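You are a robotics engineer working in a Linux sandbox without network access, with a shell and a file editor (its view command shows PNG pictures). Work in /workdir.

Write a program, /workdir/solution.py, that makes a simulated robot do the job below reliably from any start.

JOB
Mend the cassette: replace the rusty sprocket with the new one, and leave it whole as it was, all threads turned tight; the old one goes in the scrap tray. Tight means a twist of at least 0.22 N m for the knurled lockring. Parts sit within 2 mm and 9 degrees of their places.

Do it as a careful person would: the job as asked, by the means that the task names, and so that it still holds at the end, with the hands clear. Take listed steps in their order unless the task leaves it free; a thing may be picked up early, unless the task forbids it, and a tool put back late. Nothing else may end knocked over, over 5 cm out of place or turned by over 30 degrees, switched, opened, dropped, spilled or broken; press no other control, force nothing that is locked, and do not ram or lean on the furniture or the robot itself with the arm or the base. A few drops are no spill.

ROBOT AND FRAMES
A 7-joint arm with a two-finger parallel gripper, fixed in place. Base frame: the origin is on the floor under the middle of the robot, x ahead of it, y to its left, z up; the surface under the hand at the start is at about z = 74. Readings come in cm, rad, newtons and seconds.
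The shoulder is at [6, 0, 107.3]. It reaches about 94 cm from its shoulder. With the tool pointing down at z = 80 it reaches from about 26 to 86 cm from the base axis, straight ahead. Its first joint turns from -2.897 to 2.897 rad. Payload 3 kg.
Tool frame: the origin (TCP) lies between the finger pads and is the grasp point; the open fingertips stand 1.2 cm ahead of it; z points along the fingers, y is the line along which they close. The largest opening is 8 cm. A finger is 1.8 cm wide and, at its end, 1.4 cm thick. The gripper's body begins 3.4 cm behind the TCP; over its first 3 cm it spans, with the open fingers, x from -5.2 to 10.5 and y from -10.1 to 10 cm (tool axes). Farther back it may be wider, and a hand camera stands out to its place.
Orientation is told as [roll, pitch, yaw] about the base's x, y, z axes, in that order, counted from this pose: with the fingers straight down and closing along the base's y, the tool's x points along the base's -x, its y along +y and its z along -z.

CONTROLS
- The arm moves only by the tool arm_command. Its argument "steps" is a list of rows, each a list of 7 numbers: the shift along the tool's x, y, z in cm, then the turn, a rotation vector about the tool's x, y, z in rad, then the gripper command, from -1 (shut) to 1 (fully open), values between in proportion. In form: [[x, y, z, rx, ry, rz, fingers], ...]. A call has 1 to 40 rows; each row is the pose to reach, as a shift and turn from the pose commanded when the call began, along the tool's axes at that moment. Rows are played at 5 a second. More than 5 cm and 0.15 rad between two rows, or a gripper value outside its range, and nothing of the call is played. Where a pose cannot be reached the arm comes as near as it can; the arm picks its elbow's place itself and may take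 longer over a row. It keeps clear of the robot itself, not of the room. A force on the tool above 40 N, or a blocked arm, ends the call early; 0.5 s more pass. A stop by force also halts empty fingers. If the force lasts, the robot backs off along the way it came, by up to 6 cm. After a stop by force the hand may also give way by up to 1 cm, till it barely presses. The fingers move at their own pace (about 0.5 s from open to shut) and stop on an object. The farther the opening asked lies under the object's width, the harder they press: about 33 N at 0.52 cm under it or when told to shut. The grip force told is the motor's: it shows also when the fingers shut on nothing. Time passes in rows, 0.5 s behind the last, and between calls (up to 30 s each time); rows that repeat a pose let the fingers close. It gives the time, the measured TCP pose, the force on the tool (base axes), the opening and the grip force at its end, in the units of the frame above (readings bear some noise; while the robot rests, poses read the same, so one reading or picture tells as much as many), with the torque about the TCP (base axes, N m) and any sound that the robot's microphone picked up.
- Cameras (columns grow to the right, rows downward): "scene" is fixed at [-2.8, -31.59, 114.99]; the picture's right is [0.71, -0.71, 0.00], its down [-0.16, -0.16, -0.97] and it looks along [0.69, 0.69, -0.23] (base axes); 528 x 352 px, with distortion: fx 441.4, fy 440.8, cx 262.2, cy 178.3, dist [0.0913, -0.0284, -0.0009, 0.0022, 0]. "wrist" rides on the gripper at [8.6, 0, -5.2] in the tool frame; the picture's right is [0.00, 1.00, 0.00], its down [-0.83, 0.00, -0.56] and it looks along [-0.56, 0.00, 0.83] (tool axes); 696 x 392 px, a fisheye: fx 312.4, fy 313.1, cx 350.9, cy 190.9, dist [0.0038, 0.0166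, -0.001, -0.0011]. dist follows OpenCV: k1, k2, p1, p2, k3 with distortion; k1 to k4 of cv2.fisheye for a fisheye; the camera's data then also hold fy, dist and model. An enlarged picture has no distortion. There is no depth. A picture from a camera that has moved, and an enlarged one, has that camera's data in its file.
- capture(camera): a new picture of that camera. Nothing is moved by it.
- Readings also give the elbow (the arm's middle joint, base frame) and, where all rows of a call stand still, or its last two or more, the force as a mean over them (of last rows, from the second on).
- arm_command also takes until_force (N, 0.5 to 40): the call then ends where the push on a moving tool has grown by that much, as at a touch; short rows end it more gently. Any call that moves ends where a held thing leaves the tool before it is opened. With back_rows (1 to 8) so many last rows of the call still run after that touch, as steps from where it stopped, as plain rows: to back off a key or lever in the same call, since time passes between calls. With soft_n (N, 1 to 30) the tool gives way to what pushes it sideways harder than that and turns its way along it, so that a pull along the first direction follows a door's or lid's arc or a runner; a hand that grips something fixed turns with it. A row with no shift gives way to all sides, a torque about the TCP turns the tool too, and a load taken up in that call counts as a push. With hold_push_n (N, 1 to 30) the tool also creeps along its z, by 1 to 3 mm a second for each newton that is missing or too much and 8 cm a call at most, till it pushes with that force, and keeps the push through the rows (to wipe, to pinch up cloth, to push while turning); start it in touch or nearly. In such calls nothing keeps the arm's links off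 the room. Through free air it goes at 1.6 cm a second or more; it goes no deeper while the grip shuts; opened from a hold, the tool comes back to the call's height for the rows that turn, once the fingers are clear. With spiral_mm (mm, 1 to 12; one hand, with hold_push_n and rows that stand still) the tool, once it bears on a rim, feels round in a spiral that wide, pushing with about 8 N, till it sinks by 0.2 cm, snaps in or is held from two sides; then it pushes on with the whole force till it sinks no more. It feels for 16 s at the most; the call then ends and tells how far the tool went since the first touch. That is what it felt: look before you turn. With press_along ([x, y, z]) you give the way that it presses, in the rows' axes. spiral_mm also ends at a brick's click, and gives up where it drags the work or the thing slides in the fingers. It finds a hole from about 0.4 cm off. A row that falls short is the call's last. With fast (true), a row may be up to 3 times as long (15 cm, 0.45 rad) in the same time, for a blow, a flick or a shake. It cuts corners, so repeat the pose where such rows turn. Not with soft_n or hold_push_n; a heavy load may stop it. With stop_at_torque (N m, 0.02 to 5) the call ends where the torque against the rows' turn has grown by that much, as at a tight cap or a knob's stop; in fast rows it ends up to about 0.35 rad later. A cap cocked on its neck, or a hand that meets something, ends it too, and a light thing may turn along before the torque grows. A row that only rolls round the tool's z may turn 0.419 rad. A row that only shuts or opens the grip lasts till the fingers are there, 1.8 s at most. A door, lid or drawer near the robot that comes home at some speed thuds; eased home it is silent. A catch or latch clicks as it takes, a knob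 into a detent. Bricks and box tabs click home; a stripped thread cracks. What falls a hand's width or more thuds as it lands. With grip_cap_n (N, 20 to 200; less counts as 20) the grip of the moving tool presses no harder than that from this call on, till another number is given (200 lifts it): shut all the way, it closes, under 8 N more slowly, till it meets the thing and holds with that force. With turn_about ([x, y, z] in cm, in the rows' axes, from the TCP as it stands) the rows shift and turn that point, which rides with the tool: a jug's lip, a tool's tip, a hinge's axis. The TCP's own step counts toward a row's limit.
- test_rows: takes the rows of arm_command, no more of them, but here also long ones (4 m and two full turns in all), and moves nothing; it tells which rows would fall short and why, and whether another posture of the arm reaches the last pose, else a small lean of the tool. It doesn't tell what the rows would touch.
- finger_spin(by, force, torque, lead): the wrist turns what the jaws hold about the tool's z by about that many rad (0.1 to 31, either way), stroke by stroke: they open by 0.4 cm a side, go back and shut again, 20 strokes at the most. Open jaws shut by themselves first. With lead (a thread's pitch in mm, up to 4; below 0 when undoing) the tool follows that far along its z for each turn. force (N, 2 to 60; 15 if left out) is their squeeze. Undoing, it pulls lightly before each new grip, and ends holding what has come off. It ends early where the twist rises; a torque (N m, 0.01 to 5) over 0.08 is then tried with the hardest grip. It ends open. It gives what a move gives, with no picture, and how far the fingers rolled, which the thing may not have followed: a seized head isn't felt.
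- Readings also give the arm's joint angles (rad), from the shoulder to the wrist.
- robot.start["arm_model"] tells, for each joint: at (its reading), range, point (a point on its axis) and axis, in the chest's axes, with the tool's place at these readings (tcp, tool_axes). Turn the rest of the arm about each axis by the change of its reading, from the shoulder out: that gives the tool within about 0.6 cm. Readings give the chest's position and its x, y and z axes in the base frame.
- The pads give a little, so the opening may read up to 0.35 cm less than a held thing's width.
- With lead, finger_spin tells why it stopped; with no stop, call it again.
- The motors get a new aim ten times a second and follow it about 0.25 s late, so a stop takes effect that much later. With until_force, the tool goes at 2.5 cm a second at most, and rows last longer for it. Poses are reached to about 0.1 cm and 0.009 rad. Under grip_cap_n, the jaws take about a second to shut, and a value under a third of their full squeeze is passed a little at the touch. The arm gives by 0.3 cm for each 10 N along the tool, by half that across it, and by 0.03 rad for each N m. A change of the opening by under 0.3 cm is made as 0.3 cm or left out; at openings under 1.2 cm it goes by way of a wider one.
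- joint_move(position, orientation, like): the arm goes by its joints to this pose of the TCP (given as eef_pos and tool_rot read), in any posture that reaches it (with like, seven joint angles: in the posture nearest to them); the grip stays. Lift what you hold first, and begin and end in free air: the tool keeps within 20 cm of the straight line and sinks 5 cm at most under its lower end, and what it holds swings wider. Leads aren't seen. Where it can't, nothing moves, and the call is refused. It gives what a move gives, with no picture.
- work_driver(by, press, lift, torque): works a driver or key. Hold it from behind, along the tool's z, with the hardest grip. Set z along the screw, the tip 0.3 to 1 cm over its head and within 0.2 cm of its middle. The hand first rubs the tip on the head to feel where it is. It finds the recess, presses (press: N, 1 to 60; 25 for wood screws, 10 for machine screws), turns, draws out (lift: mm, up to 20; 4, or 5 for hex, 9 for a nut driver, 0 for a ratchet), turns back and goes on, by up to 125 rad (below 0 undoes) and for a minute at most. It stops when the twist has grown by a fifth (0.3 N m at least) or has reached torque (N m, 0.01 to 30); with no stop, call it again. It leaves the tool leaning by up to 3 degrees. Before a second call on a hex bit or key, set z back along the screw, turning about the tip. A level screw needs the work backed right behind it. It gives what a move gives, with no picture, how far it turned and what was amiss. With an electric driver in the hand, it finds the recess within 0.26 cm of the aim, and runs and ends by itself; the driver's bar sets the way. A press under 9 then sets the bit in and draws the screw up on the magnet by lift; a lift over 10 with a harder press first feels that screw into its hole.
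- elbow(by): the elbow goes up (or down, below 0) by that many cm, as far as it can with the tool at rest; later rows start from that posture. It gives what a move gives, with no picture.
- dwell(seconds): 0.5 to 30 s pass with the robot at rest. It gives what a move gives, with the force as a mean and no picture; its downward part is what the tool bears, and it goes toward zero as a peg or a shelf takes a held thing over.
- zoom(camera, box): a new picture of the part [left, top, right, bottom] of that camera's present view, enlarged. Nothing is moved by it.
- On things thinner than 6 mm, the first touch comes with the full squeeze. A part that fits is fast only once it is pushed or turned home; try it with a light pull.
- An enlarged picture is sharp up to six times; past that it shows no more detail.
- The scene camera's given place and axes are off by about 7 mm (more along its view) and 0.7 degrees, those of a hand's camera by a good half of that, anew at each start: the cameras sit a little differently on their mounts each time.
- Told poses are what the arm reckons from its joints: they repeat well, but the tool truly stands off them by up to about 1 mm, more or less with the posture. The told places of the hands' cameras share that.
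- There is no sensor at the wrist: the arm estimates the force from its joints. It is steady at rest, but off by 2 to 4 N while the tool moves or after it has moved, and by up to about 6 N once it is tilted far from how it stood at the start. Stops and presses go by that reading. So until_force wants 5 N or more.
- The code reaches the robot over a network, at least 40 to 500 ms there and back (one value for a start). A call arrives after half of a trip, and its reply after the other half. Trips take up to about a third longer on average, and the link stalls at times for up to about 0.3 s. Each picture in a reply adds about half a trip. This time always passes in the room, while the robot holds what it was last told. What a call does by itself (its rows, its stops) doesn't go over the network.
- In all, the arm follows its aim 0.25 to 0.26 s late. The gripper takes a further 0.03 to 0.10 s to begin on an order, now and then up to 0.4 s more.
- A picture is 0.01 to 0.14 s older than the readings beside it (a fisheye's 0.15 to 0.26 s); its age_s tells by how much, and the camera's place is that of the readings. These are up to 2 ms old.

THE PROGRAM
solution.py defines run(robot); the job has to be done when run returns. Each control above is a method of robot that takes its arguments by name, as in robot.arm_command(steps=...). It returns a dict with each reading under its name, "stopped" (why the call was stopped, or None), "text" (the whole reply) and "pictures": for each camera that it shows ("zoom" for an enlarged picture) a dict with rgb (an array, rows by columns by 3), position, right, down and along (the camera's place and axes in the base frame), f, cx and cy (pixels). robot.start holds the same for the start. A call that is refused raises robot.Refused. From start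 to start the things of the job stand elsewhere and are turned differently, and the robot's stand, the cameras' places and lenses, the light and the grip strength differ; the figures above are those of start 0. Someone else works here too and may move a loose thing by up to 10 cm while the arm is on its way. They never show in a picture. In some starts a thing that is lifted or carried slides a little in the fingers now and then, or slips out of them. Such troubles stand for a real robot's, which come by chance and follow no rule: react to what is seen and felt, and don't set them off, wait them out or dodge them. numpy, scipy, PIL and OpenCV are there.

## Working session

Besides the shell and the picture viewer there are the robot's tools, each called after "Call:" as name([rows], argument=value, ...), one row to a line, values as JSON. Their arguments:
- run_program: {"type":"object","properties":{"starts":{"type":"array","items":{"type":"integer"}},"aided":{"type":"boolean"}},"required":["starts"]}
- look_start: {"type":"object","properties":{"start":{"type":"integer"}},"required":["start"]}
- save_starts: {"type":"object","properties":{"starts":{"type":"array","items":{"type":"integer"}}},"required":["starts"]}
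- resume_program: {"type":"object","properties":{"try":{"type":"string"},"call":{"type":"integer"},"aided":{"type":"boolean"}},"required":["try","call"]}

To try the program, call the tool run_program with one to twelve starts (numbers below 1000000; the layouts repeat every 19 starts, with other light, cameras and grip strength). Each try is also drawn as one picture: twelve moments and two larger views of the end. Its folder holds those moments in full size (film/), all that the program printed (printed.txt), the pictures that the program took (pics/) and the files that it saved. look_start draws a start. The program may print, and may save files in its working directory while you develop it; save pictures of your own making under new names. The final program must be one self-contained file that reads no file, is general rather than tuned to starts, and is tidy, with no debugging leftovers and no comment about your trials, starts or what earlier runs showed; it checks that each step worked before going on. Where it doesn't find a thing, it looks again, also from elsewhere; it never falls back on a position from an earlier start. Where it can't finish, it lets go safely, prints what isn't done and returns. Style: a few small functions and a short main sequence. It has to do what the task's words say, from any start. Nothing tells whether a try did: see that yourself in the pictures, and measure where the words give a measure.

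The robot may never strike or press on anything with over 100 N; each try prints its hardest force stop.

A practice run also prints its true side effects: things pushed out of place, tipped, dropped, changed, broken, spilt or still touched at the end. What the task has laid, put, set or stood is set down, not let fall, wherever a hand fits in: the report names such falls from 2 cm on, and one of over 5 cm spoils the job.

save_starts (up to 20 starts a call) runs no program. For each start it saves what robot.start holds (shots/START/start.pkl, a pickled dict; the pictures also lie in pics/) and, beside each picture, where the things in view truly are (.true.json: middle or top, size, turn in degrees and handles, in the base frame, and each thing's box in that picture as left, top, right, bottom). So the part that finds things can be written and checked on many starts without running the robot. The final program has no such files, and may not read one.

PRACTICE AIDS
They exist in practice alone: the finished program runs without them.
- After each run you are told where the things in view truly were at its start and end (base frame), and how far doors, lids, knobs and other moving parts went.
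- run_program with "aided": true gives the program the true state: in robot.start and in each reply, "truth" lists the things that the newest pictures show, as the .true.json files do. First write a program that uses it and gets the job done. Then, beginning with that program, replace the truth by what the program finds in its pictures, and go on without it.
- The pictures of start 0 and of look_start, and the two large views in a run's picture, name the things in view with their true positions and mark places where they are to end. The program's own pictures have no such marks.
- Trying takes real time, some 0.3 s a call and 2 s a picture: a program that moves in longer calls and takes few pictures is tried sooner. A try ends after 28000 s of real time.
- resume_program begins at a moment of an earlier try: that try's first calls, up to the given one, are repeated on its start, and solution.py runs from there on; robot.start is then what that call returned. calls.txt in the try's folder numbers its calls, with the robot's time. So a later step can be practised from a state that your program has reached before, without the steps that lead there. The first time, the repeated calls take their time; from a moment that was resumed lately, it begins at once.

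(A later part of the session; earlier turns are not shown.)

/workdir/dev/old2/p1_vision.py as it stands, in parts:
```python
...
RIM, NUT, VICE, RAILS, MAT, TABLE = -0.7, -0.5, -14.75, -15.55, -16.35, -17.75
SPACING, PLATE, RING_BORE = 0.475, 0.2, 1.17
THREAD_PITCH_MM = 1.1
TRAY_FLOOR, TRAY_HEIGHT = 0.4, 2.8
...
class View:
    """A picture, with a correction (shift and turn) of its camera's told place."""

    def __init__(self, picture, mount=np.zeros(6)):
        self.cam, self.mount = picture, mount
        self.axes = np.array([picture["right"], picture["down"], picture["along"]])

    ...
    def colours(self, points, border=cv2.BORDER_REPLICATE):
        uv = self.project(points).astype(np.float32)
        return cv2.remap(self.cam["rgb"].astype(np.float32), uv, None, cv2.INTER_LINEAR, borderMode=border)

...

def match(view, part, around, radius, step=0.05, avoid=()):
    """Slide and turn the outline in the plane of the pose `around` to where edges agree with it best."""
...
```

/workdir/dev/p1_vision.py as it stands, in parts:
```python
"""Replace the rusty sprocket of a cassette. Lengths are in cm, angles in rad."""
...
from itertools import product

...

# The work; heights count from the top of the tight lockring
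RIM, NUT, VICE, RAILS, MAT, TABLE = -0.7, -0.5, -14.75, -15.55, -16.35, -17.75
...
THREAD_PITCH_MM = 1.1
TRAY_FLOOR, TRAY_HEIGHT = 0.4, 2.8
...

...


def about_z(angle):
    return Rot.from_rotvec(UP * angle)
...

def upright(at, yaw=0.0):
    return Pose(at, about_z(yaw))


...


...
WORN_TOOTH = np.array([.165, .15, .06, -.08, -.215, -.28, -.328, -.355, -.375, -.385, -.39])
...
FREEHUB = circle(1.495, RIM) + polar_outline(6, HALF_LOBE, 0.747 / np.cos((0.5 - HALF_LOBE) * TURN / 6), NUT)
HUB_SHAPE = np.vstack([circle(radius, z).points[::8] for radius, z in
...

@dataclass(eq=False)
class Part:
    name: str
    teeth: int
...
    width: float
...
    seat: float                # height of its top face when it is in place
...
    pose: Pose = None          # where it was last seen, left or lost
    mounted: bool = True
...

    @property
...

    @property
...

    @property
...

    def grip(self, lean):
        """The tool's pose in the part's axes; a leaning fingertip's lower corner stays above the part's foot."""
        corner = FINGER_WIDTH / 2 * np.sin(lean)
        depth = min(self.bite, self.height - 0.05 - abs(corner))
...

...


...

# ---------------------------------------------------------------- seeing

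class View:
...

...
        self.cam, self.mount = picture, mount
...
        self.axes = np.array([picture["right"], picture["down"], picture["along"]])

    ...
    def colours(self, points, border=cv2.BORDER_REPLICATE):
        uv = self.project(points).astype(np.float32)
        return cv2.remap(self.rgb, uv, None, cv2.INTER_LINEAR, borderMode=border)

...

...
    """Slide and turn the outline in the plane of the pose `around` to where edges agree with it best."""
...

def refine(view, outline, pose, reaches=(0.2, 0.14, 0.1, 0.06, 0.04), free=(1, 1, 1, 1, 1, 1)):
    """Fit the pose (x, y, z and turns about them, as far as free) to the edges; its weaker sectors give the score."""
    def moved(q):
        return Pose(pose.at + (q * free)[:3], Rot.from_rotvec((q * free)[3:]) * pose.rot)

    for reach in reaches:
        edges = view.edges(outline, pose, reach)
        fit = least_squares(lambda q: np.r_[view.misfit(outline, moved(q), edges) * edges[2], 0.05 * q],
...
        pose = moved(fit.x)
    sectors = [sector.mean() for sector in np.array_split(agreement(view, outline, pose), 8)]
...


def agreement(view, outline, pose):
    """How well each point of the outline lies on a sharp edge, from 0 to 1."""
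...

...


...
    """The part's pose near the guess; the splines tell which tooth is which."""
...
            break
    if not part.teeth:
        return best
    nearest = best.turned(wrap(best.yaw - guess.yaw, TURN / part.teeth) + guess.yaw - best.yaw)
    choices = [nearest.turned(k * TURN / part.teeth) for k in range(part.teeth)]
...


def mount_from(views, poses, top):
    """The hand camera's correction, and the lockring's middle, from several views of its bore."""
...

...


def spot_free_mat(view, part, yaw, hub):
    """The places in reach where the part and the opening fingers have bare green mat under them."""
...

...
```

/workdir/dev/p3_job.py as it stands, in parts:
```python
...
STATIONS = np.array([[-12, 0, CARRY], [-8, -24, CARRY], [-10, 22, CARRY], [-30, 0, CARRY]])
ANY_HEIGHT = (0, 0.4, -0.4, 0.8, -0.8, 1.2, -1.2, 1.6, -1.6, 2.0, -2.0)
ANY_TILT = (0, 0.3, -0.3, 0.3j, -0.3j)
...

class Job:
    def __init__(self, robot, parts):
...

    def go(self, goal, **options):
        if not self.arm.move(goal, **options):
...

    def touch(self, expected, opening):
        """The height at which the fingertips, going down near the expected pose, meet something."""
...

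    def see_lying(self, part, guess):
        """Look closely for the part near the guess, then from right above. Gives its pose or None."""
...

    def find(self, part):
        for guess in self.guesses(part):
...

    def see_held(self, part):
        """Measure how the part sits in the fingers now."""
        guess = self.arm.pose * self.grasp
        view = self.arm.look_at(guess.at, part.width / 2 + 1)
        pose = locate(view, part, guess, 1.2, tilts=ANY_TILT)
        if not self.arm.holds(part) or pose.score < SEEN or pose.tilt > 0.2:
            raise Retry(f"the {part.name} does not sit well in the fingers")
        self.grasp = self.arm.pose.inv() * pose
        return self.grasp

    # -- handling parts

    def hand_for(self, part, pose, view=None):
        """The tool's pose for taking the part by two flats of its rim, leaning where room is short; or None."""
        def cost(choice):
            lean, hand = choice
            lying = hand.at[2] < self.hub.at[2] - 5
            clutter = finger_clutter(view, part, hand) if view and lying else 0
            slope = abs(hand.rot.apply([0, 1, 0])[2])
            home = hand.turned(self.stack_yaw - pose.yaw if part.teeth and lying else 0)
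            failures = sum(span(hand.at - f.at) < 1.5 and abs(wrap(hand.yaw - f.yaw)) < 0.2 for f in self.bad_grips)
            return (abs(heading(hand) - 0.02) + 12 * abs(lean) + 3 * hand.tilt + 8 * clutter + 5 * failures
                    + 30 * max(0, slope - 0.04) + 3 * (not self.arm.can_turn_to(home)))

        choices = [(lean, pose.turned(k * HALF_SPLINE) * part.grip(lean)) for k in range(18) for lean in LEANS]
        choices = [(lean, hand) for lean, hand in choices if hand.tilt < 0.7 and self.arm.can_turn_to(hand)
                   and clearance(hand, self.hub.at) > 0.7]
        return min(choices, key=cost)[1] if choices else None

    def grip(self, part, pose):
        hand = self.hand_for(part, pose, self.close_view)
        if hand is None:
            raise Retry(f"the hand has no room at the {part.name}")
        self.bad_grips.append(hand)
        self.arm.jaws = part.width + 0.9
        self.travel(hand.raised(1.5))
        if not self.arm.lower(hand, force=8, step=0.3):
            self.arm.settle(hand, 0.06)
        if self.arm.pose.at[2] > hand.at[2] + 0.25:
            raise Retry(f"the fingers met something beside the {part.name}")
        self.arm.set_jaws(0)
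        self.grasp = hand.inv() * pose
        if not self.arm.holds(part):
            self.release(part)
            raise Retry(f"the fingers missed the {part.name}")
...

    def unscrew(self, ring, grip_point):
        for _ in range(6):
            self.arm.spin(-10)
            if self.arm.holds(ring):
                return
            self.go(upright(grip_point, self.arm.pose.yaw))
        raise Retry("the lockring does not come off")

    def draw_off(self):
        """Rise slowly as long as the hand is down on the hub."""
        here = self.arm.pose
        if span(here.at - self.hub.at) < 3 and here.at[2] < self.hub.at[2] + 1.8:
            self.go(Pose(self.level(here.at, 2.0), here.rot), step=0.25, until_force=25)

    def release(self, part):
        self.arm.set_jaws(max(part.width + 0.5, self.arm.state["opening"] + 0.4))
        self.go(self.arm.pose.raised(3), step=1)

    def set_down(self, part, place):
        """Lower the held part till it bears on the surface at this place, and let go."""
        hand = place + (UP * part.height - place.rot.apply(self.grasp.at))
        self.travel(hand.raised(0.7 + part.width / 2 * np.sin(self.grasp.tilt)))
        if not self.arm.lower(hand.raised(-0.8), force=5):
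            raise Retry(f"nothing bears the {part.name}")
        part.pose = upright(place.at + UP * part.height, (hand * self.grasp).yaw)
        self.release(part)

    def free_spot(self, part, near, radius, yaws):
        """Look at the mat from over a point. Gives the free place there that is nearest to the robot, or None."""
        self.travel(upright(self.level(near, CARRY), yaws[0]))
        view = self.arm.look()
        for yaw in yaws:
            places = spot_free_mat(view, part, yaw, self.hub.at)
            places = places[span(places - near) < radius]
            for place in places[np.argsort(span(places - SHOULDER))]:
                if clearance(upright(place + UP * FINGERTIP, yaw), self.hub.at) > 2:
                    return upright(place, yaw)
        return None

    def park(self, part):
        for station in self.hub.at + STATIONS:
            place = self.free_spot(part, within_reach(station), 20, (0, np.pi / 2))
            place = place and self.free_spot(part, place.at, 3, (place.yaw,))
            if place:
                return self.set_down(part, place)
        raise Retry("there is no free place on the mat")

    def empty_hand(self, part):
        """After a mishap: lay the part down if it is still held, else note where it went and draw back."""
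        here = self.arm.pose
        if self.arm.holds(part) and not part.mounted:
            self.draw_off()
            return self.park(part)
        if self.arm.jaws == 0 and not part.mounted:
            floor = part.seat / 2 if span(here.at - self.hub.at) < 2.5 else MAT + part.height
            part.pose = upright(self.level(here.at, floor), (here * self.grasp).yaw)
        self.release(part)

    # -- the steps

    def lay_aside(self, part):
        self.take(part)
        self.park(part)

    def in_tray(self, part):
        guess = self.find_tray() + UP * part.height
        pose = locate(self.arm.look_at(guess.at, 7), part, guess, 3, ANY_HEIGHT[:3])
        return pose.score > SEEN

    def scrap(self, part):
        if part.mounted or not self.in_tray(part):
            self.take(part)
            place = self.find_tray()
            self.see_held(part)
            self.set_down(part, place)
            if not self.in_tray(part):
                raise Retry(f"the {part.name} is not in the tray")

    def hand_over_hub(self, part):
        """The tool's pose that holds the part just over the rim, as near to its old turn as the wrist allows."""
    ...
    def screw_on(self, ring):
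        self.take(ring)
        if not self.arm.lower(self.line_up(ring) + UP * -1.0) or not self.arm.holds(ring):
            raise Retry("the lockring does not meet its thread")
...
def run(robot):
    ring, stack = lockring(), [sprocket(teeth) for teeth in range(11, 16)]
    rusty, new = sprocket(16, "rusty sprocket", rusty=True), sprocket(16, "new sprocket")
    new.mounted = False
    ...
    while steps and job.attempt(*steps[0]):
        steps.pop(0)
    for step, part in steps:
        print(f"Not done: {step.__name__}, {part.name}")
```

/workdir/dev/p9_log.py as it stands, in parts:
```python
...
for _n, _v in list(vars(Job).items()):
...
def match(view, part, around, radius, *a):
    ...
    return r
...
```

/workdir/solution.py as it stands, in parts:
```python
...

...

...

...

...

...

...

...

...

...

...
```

```bash
cd /workdir/dev; mkdir -p old2; cp p*.py old2/; python3 - <<'E'
from ed import *
V.rep("from dataclasses import dataclass\n","from dataclasses import dataclass, replace\n")
V.rep("SPACING, PLATE, RING_BORE = 0.475, 0.2, 1.17\n","SPACING, PLATE, RING_BORE, SPROCKET_BORE = 0.475, 0.2, 1.17, 1.645\n")
V.cut("@dataclass(eq=False)\nclass Part:","# ---------------------------------------------------------------- seeing",'''@dataclass(eq=False)
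class Part:
    name: str
    teeth: int
    rim: Outline
    hole: Outline
    width: float
    thickness: float           # of its rim
    collar: float              # how far its spacer or thread stands out under the rim
    seat: float                # height of its top face when it is in place
    bite: float                # how far the fingertips reach down its rim
    pose: Pose = None          # where it was last seen, left or lost
    mounted: bool = True
    flipped: bool = False

    @property
    def height(self):
        """From what it lies on to the top of its rim."""
        return self.thickness + self.collar * (not self.flipped)

    @property
    def bore(self):
        return replace(self.hole, points=self.hole.points + UP * self.collar * self.flipped)

    @property
    def outline(self):
        """The edges that look the same from tooth to tooth."""
        return self.rim if self.teeth else self.rim + self.bore

    def grip(self, lean):
        """The tool's pose in the part's axes; a leaning fingertip's lower corner stays above the part's foot."""
        corner = FINGER_WIDTH / 2 * np.sin(lean)
        depth = min(self.bite, self.height - 0.05 - abs(corner))
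        return Pose(np.array([corner, 0, -depth]), about_y(-lean)).raised(FINGERTIP)

    def wall_grips(self):
        """The tool's poses with one finger in a sprocket's bore."""
        middle = (self.width / 2 + SPROCKET_BORE - 0.2) / 2
        return [self.grip(0) + [0, side * middle, 0] for side in (1, -1) if self.teeth]


def sprocket(teeth, name=None, rusty=False):
    pitch_radius = 0.635 / np.sin(np.pi / teeth)
    rim = polar_outline(teeth, HALF_LOBE, pitch_radius + (WORN_TOOTH if rusty else TOOTH), wall=PLATE * rusty)
    splines = polar_outline(9, [0, 0.31, 0.335, 0.5], SPROCKET_BORE + SPLINE, step=0.04, wall=SPACING * rusty)
    return Part(name or f"{teeth}-tooth sprocket", teeth, rim, splines, width=2 * pitch_radius + 0.18,
                thickness=PLATE, collar=SPACING - PLATE, seat=RIM - SPACING * (teeth - 11), bite=0.37)


def lockring():
    return Part("lockring", 0, circle(1.99, z=-0.07, wall=0.56), circle(RING_BORE), width=4.0,
                thickness=0.7, collar=0.45, seat=0.0, bite=0.55)


''')
V.rep("FREEHUB = circle","SPLINE = np.array([.11, .11, 0, 0])\nFREEHUB = circle")
V.rep('''def about_z(angle):''','''def about_y(angle):
    return Rot.from_rotvec([0, angle, 0])


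def about_z(angle):''')
V.rep('''def upright(at, yaw=0.0):
    return Pose(at, about_z(yaw))
''','''def upright(at, yaw=0.0):
    return Pose(at, about_z(yaw))


def ranked(poses):
    return sorted(poses, key=lambda pose: -pose.score)
''')
V.rep('''    def __init__(self, picture, mount=np.zeros(6)):
        self.cam, self.mount = picture, mount
''','''    def __init__(self, picture, mount=np.zeros(6), cast=1):
        self.cam, self.mount = picture, mount
        self.rgb = (picture["rgb"] / cast).astype(np.float32)
''')
V.rep('''cv2.remap(self.cam["rgb"].astype(np.float32), uv,''','''cv2.remap(self.rgb, uv,''')
V.rep('''"""A picture, with a correction (shift and turn) of its camera's told place."""''','''"""A picture, with corrections of its camera's told place (shift and turn) and of its colour cast."""''')
V.rep("def match(view, part, around, radius, step=0.05, avoid=()):","def match(view, part, around, radius, step=0.07, avoid=()):")
V.cut("def refine(","def agreement(",'''def refine(view, outline, pose, reaches=(0.2, 0.14, 0.1, 0.06, 0.04), free=(1, 1, 1, 1, 1, 1)):
    """Fit the pose (x, y, z and turns about them, as far as free) to the edges; its weaker sectors give the score."""
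    def moved(q):
        return Pose(pose.at + (q * free)[:3], Rot.from_rotvec((q * free)[3:]) * pose.rot)

    for reach in reaches:
        edges = view.edges(outline, pose, reach)
        fit = least_squares(lambda q: np.r_[view.misfit(outline, moved(q), edges) * edges[2], 0.05 * q],
                            np.zeros(6), loss="cauchy", f_scale=reach / 4, max_nfev=8)
        pose = moved(fit.x)
    sectors = [sector.mean() for sector in np.array_split(agreement(view, outline, pose), 8)]
    return replace(pose, score=np.mean(sorted(sectors)[:5]))


''')
V.cut("def locate(","def mount_from(",'''def likeness(view, part, pose):
    return agreement(view, part.rim + part.bore, pose).mean()


def locate(view, part, guess, radius, heights=(-0.3, 0, 0.3), tilts=(0,)):
    """The part's pose near the guess; the splines tell which tooth is which."""
    best, free = replace(guess, score=0), (1, 1, 1, 1, 1, part.teeth > 0)
    for tilt in tilts:
        ways = np.linspace(0, TURN, int(1 + 20 * tilt), endpoint=False)
        planes = [Pose(guess.at + UP * height, about_z(way) * about_y(tilt) * about_z(-way) * guess.rot)
                  for way, height in product(ways, heights)]
        for start in ranked(match(view, part, plane, radius) for plane in planes)[:3]:
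            best = ranked([best, refine(view, part.outline, start, free=free)])[0]
        if best.score > 0.65:
            break
    if not part.teeth:
        return best
    nearest = best.turned(wrap(best.yaw - guess.yaw, TURN / part.teeth) + guess.yaw - best.yaw)
    choices = [nearest.turned(k * TURN / part.teeth) for k in range(part.teeth)]
    keyed = max(choices, key=lambda p: agreement(view, part.bore, p).mean() + 0.1 * (p is choices[0]))
    return replace(refine(view, part.rim + part.bore, keyed, (0.08, 0.05, 0.04)), score=best.score)


''')
V.cut("def finger_clutter(","def spot_free_mat(",'''def finger_clutter(view, part, pose, hand):
    """The share of the ground beside the part, under the open fingers, that is not bare mat."""
    beside = part.width / 2 - abs((hand.inv() * pose).at[1]) + np.linspace(0.3, 3.1, 15)
    x, y = np.meshgrid(np.linspace(-1.2, 1.2, 13), np.r_[-beside[::-1], beside])
    points = hand.apply(np.dstack([x, y, 0 * x - FINGERTIP]))
    return np.mean((span(points - pose.at) > part.width / 2) & ~coloured(view, points, GREEN))


''')
V.s+='''
def spot_bare_table(view, near):
    """The place near the point that lies farthest from any edge, if the hand has room there; else None."""
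    points = grid(near, 25, 0.2)
    shades = cv2.GaussianBlur(np.sqrt(view.colours(points, cv2.BORDER_CONSTANT)), (0, 0), 1)
    smooth = cv2.morphologyEx(shades, cv2.MORPH_GRADIENT, np.ones((5, 5))).max(axis=2) < 1.5
    bare = (smooth & (shades.max(axis=2) > 3) & ~coloured(view, points, GREEN)).astype(np.uint8)
    room = 0.2 * cv2.distanceTransform(bare, cv2.DIST_L2, 5) * (span(points - near) < 12)
    return points.reshape(-1, 3)[room.argmax()] if room.max() > 8 else None

'''
open(V.n,'w').write(V.s)
E
tail -22 p1_vision.py | head -14
cat > t8.py <<'E'
from tools import *
import old2.p1_vision as O
PARTS={'lockring':lockring(),'new sprocket':sprocket(16,'new sprocket'),'rusty sprocket':sprocket(16,'rusty sprocket',True),**{f'{t}-tooth sprocket':sprocket(t) for t in range(11,16)}}
def cases(run, off=0):
    part=None; seen=set(); held=False
    L_=open(f'/workdir/runs/{run}/log.txt').read().split('\n')
    for i,l in enumerate(L_):
        m=re.match(r'\s*(\d+)\s+[\d.]+\s+(?:lay_aside|slide_on|scrap|screw_on|read_splines|see_lying) ((?:\S+ sprocket)|lockring)',l)
        if m: part=m[2]
        m=re.match(r'\s*(\d+)\s+[\d.]+\s+locate -> <(\[.*\]) y(\S+) t(\S+) s(\S+)>',l)
        if m and part and int(m[1]) not in seen:
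            seen.add(int(m[1]))
            yield int(m[1])+off, part, np.array(eval(m[2])), float(m[3]), float(m[4]), float(m[5]), 'see_held' in L_[i+1]
if __name__=='__main__':
  rng=np.random.default_rng(0)
  for run in sys.argv[1:]:
    M=mount(run)[0]
    for call,name,at,yaw,tilt,sc,held in cases(run):
        if sc<0.5 and not held: continue
        v=View(shot(run,call),M); part=PARTS[name]; t=time.time()
        g=upright(at+rng.uniform(-.7,.7,3),np.radians(yaw))
        p=locate(v,part,g,3,np.linspace(-2,2,9),(0,.27,.54)); t=time.time()-t
        f=replace(part,flipped=True); q=locate(v,f,p,0.8)
        print(f'{run[-2:]} {call:3d} {name[:5]} {"H" if held else "L"} z{at[2]:.0f} old {sc:.2f} t{tilt:.1f} new {p.score:.2f} t{np.degrees(p.tilt):.1f} d{(p.at-at).round(2)} dy{np.degrees(p.yaw)-yaw:.1f} like {likeness(v,part,p):.2f} flip {q.score:.2f} {likeness(v,f,q):.2f} {t:.1f}s')
E
python3 t8.py 018_start4 018_start6
```

```text
    return np.mean((span(points - pose.at) > part.width / 2) & ~coloured(view, points, GREEN))


def spot_free_mat(view, part, yaw, hub):
    """The places in reach where the part and the opening fingers have bare green mat under them."""
    points, nearby = grid(hub + UP * MAT, 45, 0.2), grid(np.zeros(3), 6, 0.2) @ about_z(yaw).as_matrix()
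    green = cv2.medianBlur(coloured(view, points, GREEN).astype(np.uint8), 3)
    fingers = (abs(nearby[..., 0]) < 1.5) & (abs(nearby[..., 1]) < part.width / 2 + 2.6)
    free = cv2.erode(green, (fingers | (span(nearby) < part.width / 2 + 0.9)).astype(np.uint8)) > 0
    return points[free & (span(points - SHOULDER) < REACH - 0.5)]



def spot_bare_table(view, near):
t4  42 11-to L z91 old 0.76 t0.1 new 0.75 t0.1 d[ 0.01 -0.   -0.01] dy-0.0 like 0.88 flip 0.75 0.58 0.4s
t4 136 rusty H z95 old 0.81 t0.4 new 0.81 t0.4 d[-0.01  0.    0.01] dy0.0 like 0.77 flip 0.81 0.62 0.5s
t4 145 rusty L z76 old 0.87 t0.9 new 0.88 t1.0 d[ 0.01 -0.   -0.02] dy-0.1 like 0.77 flip 0.88 0.71 0.5s
t4 150 new s L z77 old 0.86 t0.0 new 0.87 t0.1 d[-0.  0.  0.] dy0.0 like 0.93 flip 0.87 0.64 0.5s
t4 159 new s H z98 old 0.79 t0.5 new 0.79 t0.5 d[-0.  0. -0.] dy-0.0 like 0.87 flip 0.79 0.60 0.5s
t4 161 new s H z92 old 0.82 t0.2 new 0.82 t0.2 d[ 0.   -0.01  0.  ] dy-0.0 like 0.93 flip 0.82 0.64 0.5s
t4 174 15-to L z76 old 0.94 t0.0 new 0.94 t0.0 d[-0.  0.  0.] dy-0.0 like 0.95 flip 0.94 0.64 0.5s
t4 185 15-to H z98 old 0.72 t0.9 new 0.71 t0.8 d[ 0.  0. -0.] dy0.0 like 0.82 flip 0.72 0.57 0.5s
t4 187 15-to H z92 old 0.77 t0.1 new 0.77 t0.1 d[-0.  0. -0.] dy0.0 like 0.87 flip 0.76 0.60 0.5s
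t4 200 14-to L z76 old 0.99 t0.1 new 0.99 t0.1 d[-0.    0.    0.01] dy0.0 like 0.99 flip 0.99 0.66 0.4s
t4 207 14-to H z98 old 0.44 t1.7 new 0.72 t0.4 d[ 0.14  0.   -0.02] dy-0.1 like 0.83 flip 0.72 0.56 0.5s
t4 218 14-to L z76 old 0.99 t0.1 new 0.99 t0.1 d[-0.01  0.    0.01] dy0.0 like 0.99 flip 0.99 0.67 0.5s
t4 229 14-to H z98 old 0.76 t0.4 new 0.77 t0.4 d[-0.01 -0.01  0.01] dy0.0 like 0.85 flip 0.76 0.57 0.5s
t4 231 14-to H z92 old 0.81 t0.2 new 0.81 t0.3 d[-0.01 -0.    0.01] dy-0.0 like 0.90 flip 0.81 0.62 0.5s
t4 244 13-to L z76 old 0.98 t0.1 new 0.98 t0.1 d[-0.01 -0.    0.  ] dy-0.0 like 0.99 flip 0.98 0.65 0.4s
t4 251 13-to H z98 old 0.75 t0.4 new 0.75 t0.4 d[-0.01 -0.    0.01] dy0.0 like 0.85 flip 0.75 0.56 0.5s
t4 253 13-to H z92 old 0.83 t0.3 new 0.83 t0.3 d[-0.01 -0.    0.01] dy0.0 like 0.90 flip 0.83 0.60 0.5s
t4 266 12-to L z76 old 0.97 t0.0 new 0.97 t0.1 d[-0.    0.    0.01] dy-0.0 like 0.94 flip 0.97 0.63 0.4s
t4 273 12-to H z98 old 0.82 t0.7 new 0.82 t0.7 d[-0.02  0.    0.01] dy0.0 like 0.82 flip 0.82 0.60 0.4s
t4 275 12-to H z92 old 0.84 t0.4 new 0.84 t0.4 d[-0.02 -0.01  0.01] dy0.0 like 0.87 flip 0.84 0.60 0.4s
t4 288 11-to L z76 old 0.92 t0.0 new 0.92 t0.1 d[-0.01 -0.    0.01] dy0.1 like 0.96 flip 0.92 0.63 0.4s
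t4 296 11-to H z98 old 0.74 t0.8 new 0.74 t0.8 d[-0.02 -0.    0.01] dy-0.1 like 0.85 flip 0.74 0.57 0.4s
t4 298 11-to H z92 old 0.80 t0.1 new 0.80 t0.1 d[-0.02 -0.    0.02] dy0.0 like 0.90 flip 0.81 0.60 0.4s
t4 307 lockr L z77 old 0.83 t0.2 new 0.83 t0.2 d[ 0.  0. -0.] dy0.0 like 0.88 flip 0.39 0.50 0.2s
t4 314 lockr H z98 old 0.73 t0.5 new 0.73 t0.5 d[-0. -0. -0.] dy-0.0 like 0.81 flip 0.54 0.64 0.2s
t4 316 lockr H z93 old 0.70 t0.3 new 0.70 t0.3 d[ 0. -0. -0.] dy0.0 like 0.79 flip 0.57 0.66 0.2s
t4 326 rusty L z76 old 0.86 t0.7 new 0.86 t0.9 d[ 0.   -0.01 -0.01] dy-0.0 like 0.77 flip 0.85 0.71 0.5s
t6  42 11-to L z91 old 0.73 t0.2 new 0.72 t0.0 d[ 0.06  0.   -0.1 ] dy0.0 like 0.85 flip 0.72 0.52 0.4s
t6 140 rusty L z89 old 0.71 t0.1 new 0.71 t0.1 d[ 0.01  0.01 -0.01] dy-0.1 like 0.65 flip 0.71 0.60 0.5s
t6 148 rusty H z95 old 0.80 t0.1 new 0.80 t0.1 d[ 0.   -0.    0.01] dy-0.0 like 0.73 flip 0.80 0.65 0.5s
t6 157 rusty L z76 old 0.84 t1.2 new 0.83 t1.1 d[ 0.01 -0.   -0.03] dy0.1 like 0.76 flip 0.84 0.70 0.5s
t6 162 new s L z77 old 0.83 t0.0 new 0.83 t0.0 d[ 0.02  0.   -0.03] dy-0.0 like 0.92 flip 0.83 0.64 0.5s
t6 171 new s H z98 old 0.79 t0.3 new 0.79 t0.3 d[0. 0. 0.] dy-0.0 like 0.88 flip 0.79 0.63 0.5s
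t6 173 new s H z92 old 0.83 t0.3 new 0.83 t0.3 d[ 0.01  0.01 -0.01] dy-0.1 like 0.91 flip 0.83 0.64 0.5s
t6 192 15-to L z76 old 0.80 t0.2 new 0.80 t0.2 d[ 0.01  0.01 -0.03] dy-0.0 like 0.89 flip 0.80 0.64 0.5s
t6 203 15-to H z98 old 0.71 t0.4 new 0.70 t0.3 d[ 0.  0. -0.] dy-0.0 like 0.80 flip 0.70 0.58 0.5s
t6 205 15-to H z92 old 0.77 t0.4 new 0.77 t0.4 d[ 0.01  0.   -0.02] dy0.0 like 0.89 flip 0.78 0.63 0.5s
t6 214 14-to L z76 old 0.98 t0.1 new 0.98 t0.1 d[ 0.02 -0.   -0.03] dy0.0 like 0.99 flip 0.98 0.67 0.5s
t6 221 14-to H z98 old 0.73 t0.8 new 0.73 t0.9 d[-0.01 -0.    0.  ] dy0.1 like 0.84 flip 0.73 0.60 0.5s
t6 223 14-to H z92 old 0.80 t0.1 new 0.80 t0.1 d[ 0.01  0.01 -0.01] dy0.0 like 0.90 flip 0.80 0.61 0.5s
t6 236 13-to L z76 old 0.97 t0.1 new 0.97 t0.1 d[ 0.02  0.   -0.04] dy0.0 like 0.98 flip 0.97 0.66 0.4s
t6 243 13-to H z98 old 0.46 t1.4 new 0.74 t0.3 d[ 0.15  0.03 -0.04] dy0.1 like 0.85 flip 0.73 0.57 0.5s
t6 253 13-to L z76 old 0.97 t0.1 new 0.97 t0.0 d[ 0.02 -0.   -0.03] dy0.0 like 0.98 flip 0.97 0.66 0.4s
t6 260 13-to H z98 old 0.76 t1.0 new 0.76 t1.0 d[-0.01 -0.01  0.  ] dy-0.0 like 0.85 flip 0.77 0.60 0.5s
t6 262 13-to H z92 old 0.75 t0.2 new 0.74 t0.2 d[ 0.01  0.   -0.01] dy-0.0 like 0.87 flip 0.75 0.59 0.5s
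t6 275 12-to L z76 old 0.95 t0.1 new 0.95 t0.1 d[ 0.01 -0.   -0.02] dy-0.0 like 0.95 flip 0.95 0.63 0.4s
t6 282 12-to H z98 old 0.74 t0.6 new 0.74 t0.6 d[-0.01 -0.    0.  ] dy0.0 like 0.81 flip 0.74 0.58 0.5s
t6 284 12-to H z92 old 0.79 t0.3 new 0.79 t0.2 d[ 0.01  0.   -0.01] dy-0.0 like 0.87 flip 0.79 0.60 0.4s
t6 294 11-to L z76 old 0.90 t0.1 new 0.91 t0.0 d[ 0.02  0.   -0.04] dy0.1 like 0.96 flip 0.91 0.61 0.4s
t6 302 11-to H z98 old 0.78 t0.8 new 0.77 t0.8 d[-0.01  0.   -0.  ] dy0.0 like 0.86 flip 0.77 0.57 0.4s
t6 304 11-to H z92 old 0.80 t0.3 new 0.80 t0.3 d[ 0.01  0.01 -0.01] dy-0.0 like 0.89 flip 0.81 0.58 0.4s
t6 313 lockr L z76 old 0.85 t0.8 new 0.85 t0.7 d[-0. -0.  0.] dy0.0 like 0.89 flip 0.55 0.67 0.2s
t6 324 lockr H z98 old 0.76 t1.4 new 0.76 t1.4 d[0. 0. 0.] dy-0.0 like 0.83 flip 0.59 0.69 0.2s
t6 326 lockr H z92 old 0.70 t0.4 new 0.71 t0.4 d[-0.  0. -0.] dy-0.0 like 0.79 flip 0.61 0.70 0.2s
t6 336 rusty L z76 old 0.84 t1.2 new 0.85 t1.1 d[ 0.01 -0.   -0.04] dy-0.0 like 0.77 flip 0.85 0.71 0.5s
```

```bash
cd /workdir/dev; sed -i '/import old2/d' t8.py; python3 - <<'E'
from ed import *
V.rep("\n\n\n\ndef spot_bare_table","\n\n\ndef spot_bare_table")
V.s=V.s.rstrip('\n')+'\n\n\n'; open(V.n,'w').write(V.s)
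E
for n in 21 36 38 215 225 313 316; do grep -B6 "^ *$n .*locate" ../runs/017_start29/log.txt | grep see_lying | tail -1 | cut -c1-100; done; grep "#" ../runs/017_start29/log.txt | awk '$1==21||$1==36||$1==215||$1==313||$1==31||$1==17' | cut -c1-100
cat > t9.py <<'E'
from t8 import *
H=np.linspace(-2,2,9); T=(0,.27,.54)
def rec(v,name,g,tag):
    t=time.time(); out=''
    best=replace(g,score=0)
    for f in (False,True):
        part=replace(PARTS[name],flipped=f)
        p=locate(v,part,best,0.8) if best.score>.56 else locate(v,part,g,3,H,T)
        best=ranked([best,p])[0]
        out+=f' | {sh(p)} like {likeness(v,part,p):.2f}'
    print(tag,name[:5],out,f'{time.time()-t:.1f}s')
M5=mount('018_start5')[0]
if __name__=='__main__':
  for c,n,at in ((45,'13-tooth sprocket',[36.9,39.3,74.4]),(136,'11-tooth sprocket',[37.1,39.2,74.4]),(231,'new sprocket',[36.6,38.8,74.4]),(24,'13-tooth sprocket',[37,42,74.4]),(24,'14-tooth sprocket',[37,42,74.4]),(24,'12-tooth sprocket',[37,42,74.4]),(24,'lockring',[37,42,74.4]),(9,'lockring',[52,40,76]),(100,'lockring',[51.7,25,76])):
    rec(View(shot('026_start5',88+c),M5),n,upright(np.array(at)),c)
  rec(View(shot('026_start5',88+319),M5),'lockring',upright(np.array([37,39.5,75])),'ringflip wide')
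  for c in (21,36,38): rec(View(shot('017_start29',98+c),M29),'13-tooth sprocket',upright(H29+[0,0,-.8]),c)
  rec(View(shot('017_start29',98+21),M29),'lockring',upright(H29+[0,0,0]),'ring on hub?')
  v=View(shot('024_start5',103),M5); print(spot_bare_table(v,np.array([34.6,31.4,74])))
  M2=mount('018_start2')[0]; nx=PARTS['14-tooth sprocket']
  for l in open('/workdir/runs/022_start2/log.txt'):
    if 'RES' in l:
        v=View(shot('022_start2',82+int(l.split()[0])),M2); up=float(l.split('up')[1].split()[0]); seat=upright(np.array([69.56,21.48,91.79+nx.seat]),np.radians(-89.5))
        print(l.split('),')[-1].strip()[:8], [round(refine(v,nx.rim,seat+UP*z,(0.1,0.05),free=(1,1,0,0,0,1)).score,2) for z in (0,up)], [round(match(v,nx,seat+UP*z,0.15,0.04).score,2) for z in (0,up)],end='; ')
E
python3 t9.py | sed 's/np.float64//g'
```

```text
  19  282.3 see_lying 13-tooth sprocket <[74.7, 31.48, 90.92] y-89.4 t0.0 s0.00>
  34  305.5 see_lying 13-tooth sprocket <[74.77, 31.38, 90.92] y-90.6 t0.0 s0.00>
  34  305.5 see_lying 13-tooth sprocket <[74.77, 31.38, 90.92] y-90.6 t0.0 s0.00>
 212  825.6 see_lying 12-tooth sprocket <[65.67, 37.57, 76.68] y-104.7 t0.0 s0.58>
 221  852.4 see_lying 12-tooth sprocket <[66.28, 37.85, 75.55] y-105.8 t0.1 s0.72>
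 310 1020.2 see_lying 11-tooth sprocket <[69.58, 43.39, 75.88] y-90.2 t0.0 s0.00>
 310 1020.2 see_lying 11-tooth sprocket <[69.58, 43.39, 75.88] y-90.2 t0.0 s0.00>
  17  279.2    # thirteen tooth sprocket ([73.9, 31.2, 90.9], -90.0, 30)
45 13-to  | [36.851 39.301 74.157] yaw 12.6 tilt 0.2 sc 0.84 like 0.65 | [36.852 39.277 74.202] yaw 12.6 tilt 0.3 sc 0.84 like 0.86 0.7s
136 11-to  | [37.089 39.171 74.174] yaw 11.7 tilt 0.3 sc 0.59 like 0.46 | [37.088 39.143 74.231] yaw 11.6 tilt 0.1 sc 0.59 like 0.74 4.1s
231 new s  | [36.541 38.819 74.19 ] yaw 6.1 tilt 0.2 sc 0.75 like 0.63 | [36.54  38.81  74.212] yaw -61.4 tilt 0.3 sc 0.75 like 0.83 0.7s
24 13-to  | [36.915 42.05  74.458] yaw -9.9 tilt 0.2 sc 0.68 like 0.87 | [36.917 42.042 74.355] yaw -9.8 tilt 2.7 sc 0.68 like 0.58 0.6s
24 14-to  | [36.944 42.068 73.879] yaw -1.7 tilt 7.8 sc 0.46 like 0.48 | [36.95  42.066 73.891] yaw -1.6 tilt 7.5 sc 0.46 like 0.49 9.5s
24 12-to  | [36.755 41.796 74.45 ] yaw 9.6 tilt 18.6 sc 0.41 like 0.41 | [36.759 41.783 74.475] yaw 9.8 tilt 18.5 sc 0.41 like 0.42 8.8s
24 lockr  | [36.547 40.859 75.52 ] yaw -1.6 tilt 37.1 sc 0.41 like 0.44 | [36.891 43.182 72.871] yaw -0.0 tilt 0.9 sc 0.47 like 0.54 2.9s
9 lockr  | [51.823 39.995 75.784] yaw -1.0 tilt 14.5 sc 0.36 like 0.41 | [52.553 40.078 74.955] yaw -0.3 tilt 10.5 sc 0.33 like 0.38 2.8s
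100 lockr  | [50.559 25.036 77.161] yaw 0.2 tilt 17.8 sc 0.38 like 0.43 | [50.888 25.345 76.585] yaw 0.0 tilt 11.2 sc 0.37 like 0.45 2.8s
ringflip wide lockr  | [37.796 39.299 74.117] yaw -0.4 tilt 51.2 sc 0.59 like 0.68 | [37.766 39.446 73.994] yaw -1.8 tilt 43.2 sc 0.52 like 0.62 1.6s
21 13-to  | [73.876 31.19  91.056] yaw -90.3 tilt 29.4 sc 0.96 like 0.99 | [73.888 31.192 91.035] yaw -90.4 tilt 29.3 sc 0.97 like 0.76 2.4s
36 13-to  | [74.193 31.441 89.849] yaw 0.9 tilt 3.2 sc 0.38 like 0.40 | [74.207 31.447 89.809] yaw 1.1 tilt 3.8 sc 0.38 like 0.40 10.3s
38 13-to  | [75.587 31.515 91.012] yaw -90.2 tilt 30.3 sc 0.87 like 0.93 | [75.576 31.512 91.034] yaw -90.2 tilt 30.2 sc 0.86 like 0.61 5.3s
ring on hub? lockr  | [74.854 31.232 89.486] yaw -0.7 tilt 31.1 sc 0.51 like 0.56 | [74.891 31.248 89.528] yaw -0.3 tilt 23.6 sc 0.49 like 0.56 2.7s
[36.2 42.  74. ]
(89.4, 0 [(0.33), (0.28)] [0.2, 0.07]; (89.4, 0 [(0.36), (0.26)] [0.16, 0.09]; (90.1, 0 [(0.31), (0.29)] [0.11, 0.23]; (90.2, 0 [(0.27), (0.28)] [0.13, 0.27]; (89.4, 0 [(0.27), (0.27)] [0.16, 0.08]; (89.4, 0 [(0.36), (0.27)] [0.14, 0.1]; (89.5, 4 [(0.27), (0.26)] [0.13, 0.13]; (89.4, 0 [(0.33), (0.23)] [0.14, 0.09]; (89.4, 0 [(0.39), (0.25)] [0.3, 0.14]; (89.4, 0 [(0.41), (0.33)] [0.27, 0.14]; (90.1, 0 [(0.26), (0.32)] [0.13, 0.21]; (89.4, 0 [(0.41), (0.27)] [0.22, 0.12]; (89.4, 0 [(0.37), (0.28)] [0.18, 0.08]; (90.1, 0 [(0.32), (0.33)] [0.1, 0.18]; (90.1, 0 [(0.27), (0.34)] [0.11, 0.21]; (89.4, 0 [(0.34), (0.28)] [0.22, 0.06]; (90.2, 0 [(0.31), (0.29)] [0.09, 0.23]; (89.4, 0 [(0.34), (0.29)] [0.16, 0.08]; 
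```

```bash
cd /workdir/dev; python3 - <<'E'
from ed import *
A.cut("    def holds(self, part):","    def play(",'''    def holds(self, width):
        return self.jaws == 0 and -0.55 < self.state["opening"] - width < 0.15

''')
A.cut("    def settle(","    def lower(",'''    def settle(self, goal, within):
        """Take out the last millimetres of error, unless something holds the tool off."""
        for _ in range(4):
            if within < abs(goal.at - self.pose.at).max() and np.linalg.norm(self.state["wrist_force"]) < 6:
                self.move(goal)

''')
A.rep('''    def set_jaws(self, opening):
        self.jaws = min(opening, 8.0)
        self.play(np.zeros((2, 3)), np.zeros((2, 3)))
''','''    def drag(self, shift):
        """Move sideways with a light grip, pressing down."""
        down = (self.pose.rot * FINGERS_DOWN).inv().apply(-UP)
        self.play(np.linspace(shift / 10, shift, 10), np.zeros((10, 3)),
                  hold_push_n=8, press_along=down.tolist(), grip_cap_n=20)

    def set_jaws(self, opening):
        self.jaws = min(opening, 8.0)
        self.play(np.zeros((2, 3)), np.zeros((2, 3)), grip_cap_n=200)
''')
A.cut("    def view(self, picture):","    def look(self):","")
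A.rep("return self.view(self.last_look[0])","return View(self.last_look[0], self.mount, self.cast)")
A.rep('''return self.view(self.robot.zoom(camera="wrist", box=box)["pictures"]["zoom"])''','''return View(self.robot.zoom(camera="wrist", box=box)["pictures"]["zoom"], self.mount, self.cast)''')

J.cut("ANY_HEIGHT = ","class Job:",'''ANY_HEIGHT, ANY_TILT = np.linspace(-2, 2, 9), (0, 0.27, 0.54)
LEANS = np.radians([0, 5, 10, 15, 20, 25, 30, -10, -20])
ATTEMPTS = 12


''')
J.cut("    def go(self, goal","    def touch(",'''    def on_hub(self, pose):
        return span(pose.at - self.hub.at) < 3 and pose.at[2] > self.hub.at[2] - 5

    def holds(self, part):
        return self.grasp is not None and self.arm.holds(part.width - 2 * abs(self.grasp.at[1]))

    def go(self, goal, **options):
        if not self.arm.move(goal, **options):
            raise Retry(self.arm.state["stopped"] or "the hand did not get where it was sent")

    def over(self, pose):
        """The pose at carrying height from which the tool goes in; near the cassette, that is along the fingers."""
        if span(pose.at - self.hub.at) < 18:
            return pose.raised((self.hub.at[2] + CARRY - pose.at[2]) / pose.axis[2])
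        return upright(self.level(pose.at, CARRY), pose.yaw)

    def travel(self, goal):
        """Draw back to a height that clears the cassette, cross over and go in carefully."""
        here, low = self.arm.pose, self.hub.at[2] + CARRY - 2.5
        change = goal.inv() * here
        if span(change.at) > 0.5 or change.rot.magnitude() > 0.05:
            for end in (here, goal):
                if end.at[2] < low:
                    self.go(self.over(end))
        if goal.at[2] < low:
            self.go(goal, step=0.5, rest=2, until_force=12)
        else:
            self.go(goal, rest=2)

''')
J.cut("    def see_lying(","    def find(self",'''    def recognise(self, view, part, guess):
        """The part's pose near the guess, noting which face is up. None if nothing fits, or its twin fits better."""
        fits, best = [], replace(guess, score=0)
        twins = [other for other in self.parts if other is not part and other.teeth == part.teeth]
        for twin, flipped in product([part, *twins], (False, True)):
            look = replace(twin, flipped=flipped)
            pose = (locate(view, look, best, 0.8) if best.score > 0.65 else
                    locate(view, look, guess, 3, ANY_HEIGHT, ANY_TILT))
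            fits.append((look, pose))
            best = ranked([best, pose])[0]
        look, pose = max(fits, key=lambda fit: likeness(view, *fit))
        if look.name != part.name or pose.score < SEEN:
            return None
        part.flipped = look.flipped
        return pose

    def see_lying(self, part, guess):
        """Look closely for the part near the guess, then from right above. Gives its pose or None."""
        hand = self.hand_for(part, guess)
        above = [upright(within_reach(self.level(guess.at + about_z(yaw).apply([7, 0, 0]), INSPECT)), yaw)
                 for yaw in (0, 2.2)]
        for viewpoint in [hand.raised(6.5), *above] if hand else above:
            self.travel(viewpoint)
            self.close_view = self.arm.look_at(guess.at, part.width / 2 + 4.5)
            pose = self.recognise(self.close_view, part, guess)
            if pose:
                return pose
        return None

    def guesses(self, part):
        """Where the part was left, then whatever looks like it from one station after the other."""
        taken = [other.pose.at for other in self.parts if other is not part and not other.mounted and other.pose]
        if part.pose:
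            yield part.pose
        for least, station in product((0.48, 0.33), self.hub.at + STATIONS):
            self.travel(upright(within_reach(station)))
            view = self.arm.look()
            planes = [upright(self.level(station + [10, 0, 0], floor + part.height), self.stack_yaw or 0)
                      for floor in (VICE, RAILS, MAT, TABLE)]
            best = ranked(match(view, part, plane, 24, 0.1, taken) for plane in planes)[0]
            if best.score > least and span(best.at - SHOULDER) < REACH + 3:
                taken.append(best.at)
                yield best
        yield upright(self.level(self.hub.at, part.seat / 2))

''')
J.cut("    def see_held(","    def unscrew(",'''    def see_held(self, part):
        """Measure how the part sits in the fingers now; it has to be level, centred and face up."""
        guess = self.arm.pose * self.grasp
        pose = self.recognise(self.arm.look_at(guess.at, part.width / 2 + 1), part, guess)
        if pose and self.holds(part):
            self.grasp = self.arm.pose.inv() * pose
            if self.grasp.tilt < 0.15 and span(self.grasp.at) < 1 and not part.flipped:
                return self.grasp
        raise Retry(f"the {part.name} does not sit well in the fingers")

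    # -- handling parts

    def hand_for(self, part, pose, view=None):
        """The tool's pose for taking the part across its rim; leaning, or by its wall, where room is short."""
        def cost(choice):
            grip, hand = choice
            clutter = finger_clutter(view, part, pose, hand) if view and lying else 0
            slope = abs(hand.rot.apply([0, 1, 0])[2])
            home = hand.turned(self.stack_yaw - pose.yaw if part.teeth and lying else 0)
            failures = sum(span(hand.at - bad.at) < 1.5 and abs(wrap(hand.yaw - bad.yaw, np.pi)) < 0.5
                           for bad in self.bad_grips)
            return (abs(heading(hand) - 0.02) + 12 * grip.tilt + 3 * hand.tilt + 30 * max(0, slope - 0.04)
                    + 30 * clutter + 5 * failures + 6 * bool(grip.at[1]) + 3 * (not self.arm.can_turn_to(home)))

        lying = not self.on_hub(pose)
        grips = [part.grip(lean) for lean in LEANS] + (part.wall_grips() if lying else [])
        choices = [(grip, pose.turned(k * HALF_SPLINE) * grip) for k in range(18) for grip in grips]
        choices = [(grip, hand) for grip, hand in choices if hand.tilt < 0.7 and self.arm.can_turn_to(hand)
                   and clearance(hand, self.hub.at) > 0.7]
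        return min(choices, key=cost)[1] if choices else None

    def grip(self, part, pose, hand=None):
        hand = hand or self.hand_for(part, pose, self.close_view)
        if hand is None:
            raise Retry(f"the hand has no room at the {part.name}")
        self.bad_grips.append(hand)
        self.grasp = hand.inv() * pose
        self.arm.jaws = part.width - 2 * abs(self.grasp.at[1]) + 0.9
        self.travel(hand.raised(1.5))
        if part.flipped and not self.on_hub(pose):
            self.arm.lower(hand.raised(-0.3), force=5)
        elif not self.arm.lower(hand, force=8, step=0.3) and self.arm.pose.at[2] < hand.at[2] + 0.2:
            self.arm.settle(hand, 0.06)
        if self.arm.pose.at[2] > hand.at[2] + 0.2:
            raise Retry(f"the fingers met something beside the {part.name}")
        self.arm.set_jaws(0)
        if not self.holds(part):
            part.pose, part.mounted = pose, False
            self.release()
            raise Retry(f"the fingers missed the {part.name}")
        return self.bad_grips.pop()

    def take(self, part, face_up=False):
        """Take the part off the hub or up from where it lies."""
        if part.mounted:
            self.travel(upright(self.level(self.hub.at, INSPECT)))
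            if part.teeth:
                self.see_hub()
        pose = self.seat(part) if part.mounted else self.find(part)
        if part.flipped and face_up:
            pose = self.turn_over(part)
        hand = self.grip(part, pose)
        if not part.teeth and span(hand.at - self.hub.at) < 0.3 and not part.flipped:
            self.unscrew(part, hand.at)
        elif part.mounted:
            self.lift_alone(part)
        part.mounted = False
        if not self.draw_off():
            raise Retry(f"the {part.name} does not come off the hub")

    def lift_alone(self, part):
        """Lift the sprocket a little along the splines. If the next one clings to it, put both back."""
        hand, below = self.arm.pose, self.parts[self.parts.index(part) + 1]
        if below.mounted:
            self.go(hand.raised(0.6), step=0.25, rest=2, until_force=25)
            view = self.arm.look_at(self.seat(part).at, below.width / 2 + 1)
            stayed, risen = (match(view, below, self.seat(below).raised(lift), 0.2).score for lift in (0, 0.6))
            if risen > stayed:
                self.arm.lower(hand)
                raise Retry(f"the {below.name} comes along with it")

''')
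J.rep("            if self.arm.holds(ring):\n                return\n","            if self.holds(ring):\n                return\n")
J.cut("    def draw_off(","    def free_spot(",'''    def draw_off(self):
        """Rise slowly as long as the hand is down on the hub. True once it is clear."""
        here = self.arm.pose
        if self.on_hub(here) and here.at[2] < self.hub.at[2] + 1.8:
            return self.arm.move(Pose(self.level(here.at, 2.0), here.rot), step=0.25, until_force=25)
        return True

    def release(self):
        self.arm.set_jaws(self.arm.state["opening"] + 0.7 * (self.arm.jaws == 0))
        self.arm.move(self.arm.pose.raised(3), step=1)

    def set_down(self, part, place):
        """Lower the held part till it bears on the surface at this place, and let go."""
        hand = place + (UP * part.height - place.rot.apply(self.grasp.at))
        self.travel(hand.raised(1 + part.width / 2 * np.sin(self.grasp.tilt)))
        if not self.arm.lower(hand.raised(-0.8), force=5):
            raise Retry(f"nothing bears the {part.name}")
        part.pose = upright(place.at + UP * part.height, (hand * self.grasp).yaw)
        self.release()

    def turn_over(self, part):
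        """On the bare table, stand the part on its edge and drag it till it tips over. Gives its new pose."""
        self.take(part)
        self.set_down(part, self.bare_table())
        pose = self.find(part)
        if not part.flipped:
            return pose
        pose = upright(pose.at, np.pi / 2 + wrap(pose.yaw - np.pi / 2, HALF_SPLINE))
        hand = self.grip(part, pose, pose * part.grip(-0.82))
        on_edge = Pose(pose.at, pose.rot * about_y(-1.39)) * self.grasp.inv()
        for lifted in (hand, on_edge):
            self.go(lifted + UP * (part.width / 2 + 0.8), step=1)
        self.arm.lower(on_edge + UP * (part.width / 2 - 1.5), force=5)
        self.arm.drag(pose.rot.apply([-1.7, 0, 0]))
        part.pose = pose * upright(np.array([-3, 0, 0]))
        self.release()
        return self.find(part)

    def bare_table(self):
        station = self.hub.at + STATIONS[3]
        for side in (0, 15, -15):
            self.travel(upright(station + [0, side, 0], np.pi / 2))
            place = spot_bare_table(self.arm.look(), self.level(self.arm.pose.at, TABLE))
            if place is not None:
                return upright(place, np.pi / 2)
        raise Retry("there is no free place on the table")

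''')
J.rep('''        raise Retry("there is no free place on the mat")
''','''        return self.set_down(part, self.bare_table())
''')
J.cut("    def empty_hand(","    # -- the steps",'''    def empty_hand(self, part):
        """After a mishap: lay the part down if it is still held, else note where it went and draw back."""
        if self.holds(part) and not part.mounted and self.draw_off():
            return self.park(part)
        here = self.arm.pose
        if self.arm.jaws == 0 and not (part.mounted and self.holds(part)):
            height = part.seat / 2 if self.on_hub(here) else MAT + part.height
            part.pose, part.mounted = upright(self.level(here.at, height), (here * self.grasp).yaw), False
        return self.release()

    def withdraw(self):
        """Let go of anything still held, once it bears on something, and raise the hand."""
        if self.arm.jaws == 0 and self.arm.state["opening"] > 0.3:
            self.arm.lower(self.arm.pose + UP * -25, force=8, step=0.5)
        self.release()
        self.arm.move(self.arm.pose + UP * 5)

''')
J.cut("    def in_tray(","    def hand_over_hub(",'''    def in_tray(self, part):
        guess = self.find_tray() + UP * part.height
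        return self.recognise(self.arm.look_at(guess.at, 7), part, guess) is not None

    def scrap(self, part):
        if part.mounted or not self.in_tray(part):
            self.take(part)
            self.set_down(part, self.find_tray())
            if not self.in_tray(part):
                raise Retry(f"the {part.name} is not in the tray")

''')
J.rep("        self.take(part)\n        hand = self.line_up(part)","        self.take(part, face_up=True)\n        hand = self.line_up(part)")
J.rep("            if not self.arm.holds(part):\n                raise Retry(f\"the {part.name} has left","            if not self.holds(part):\n                raise Retry(f\"the {part.name} has left")
J.rep("        self.take(ring)\n","        self.take(ring, face_up=True)\n")
J.rep("or not self.arm.holds(ring):","or not self.holds(ring):")
J.rep('''        steps.pop(0)
''','''        steps.pop(0)
    job.withdraw()
''')
G.rep("'draw_off', 'release', 'take', 'find', 'line_up', 'press_home')","'draw_off', 'release', 'take', 'find', 'line_up', 'press_home', 'on_hub', 'holds', 'over')")
G.rep("_n not in ('see_held', 'see_hub', 'touch')","_n not in ('see_held', 'see_hub', 'touch', 'recognise')")
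G.rep("for _n in ('locate', 'mount_from',","for _n in ('mount_from',")
G.rep("    if radius > 10: _p('match -> ' + _f(r))\n    return r\n","""    if radius > 10 or radius < 0.3: _p('match -> ' + _f(r))
    return r
_l = locate
def locate(view, part, *a):
    r = _l(view, part, *a); _p(f'locate -> {_f(r)} {part.name[:3]} {"flipped" * part.flipped} like {likeness(view, part, r):.2f}')
    return r
""")
G.rep("if a != 'steps'})","if a not in ('steps', 'grip_cap_n', 'press_along')})")
E
grep -n "release(\|arm.holds" p3_job.py; ./mk.sh p9_log.py; python3 -m pyflakes ../solution.py 2>&1 | head
```

```text
32:        return self.grasp is not None and self.arm.holds(part.width - 2 * abs(self.grasp.at[1]))
232:            self.release()
280:    def release(self):
291:        self.release()
308:        self.release()
348:        return self.release()
354:        self.release()
python3.13: No module named pyflakes
```

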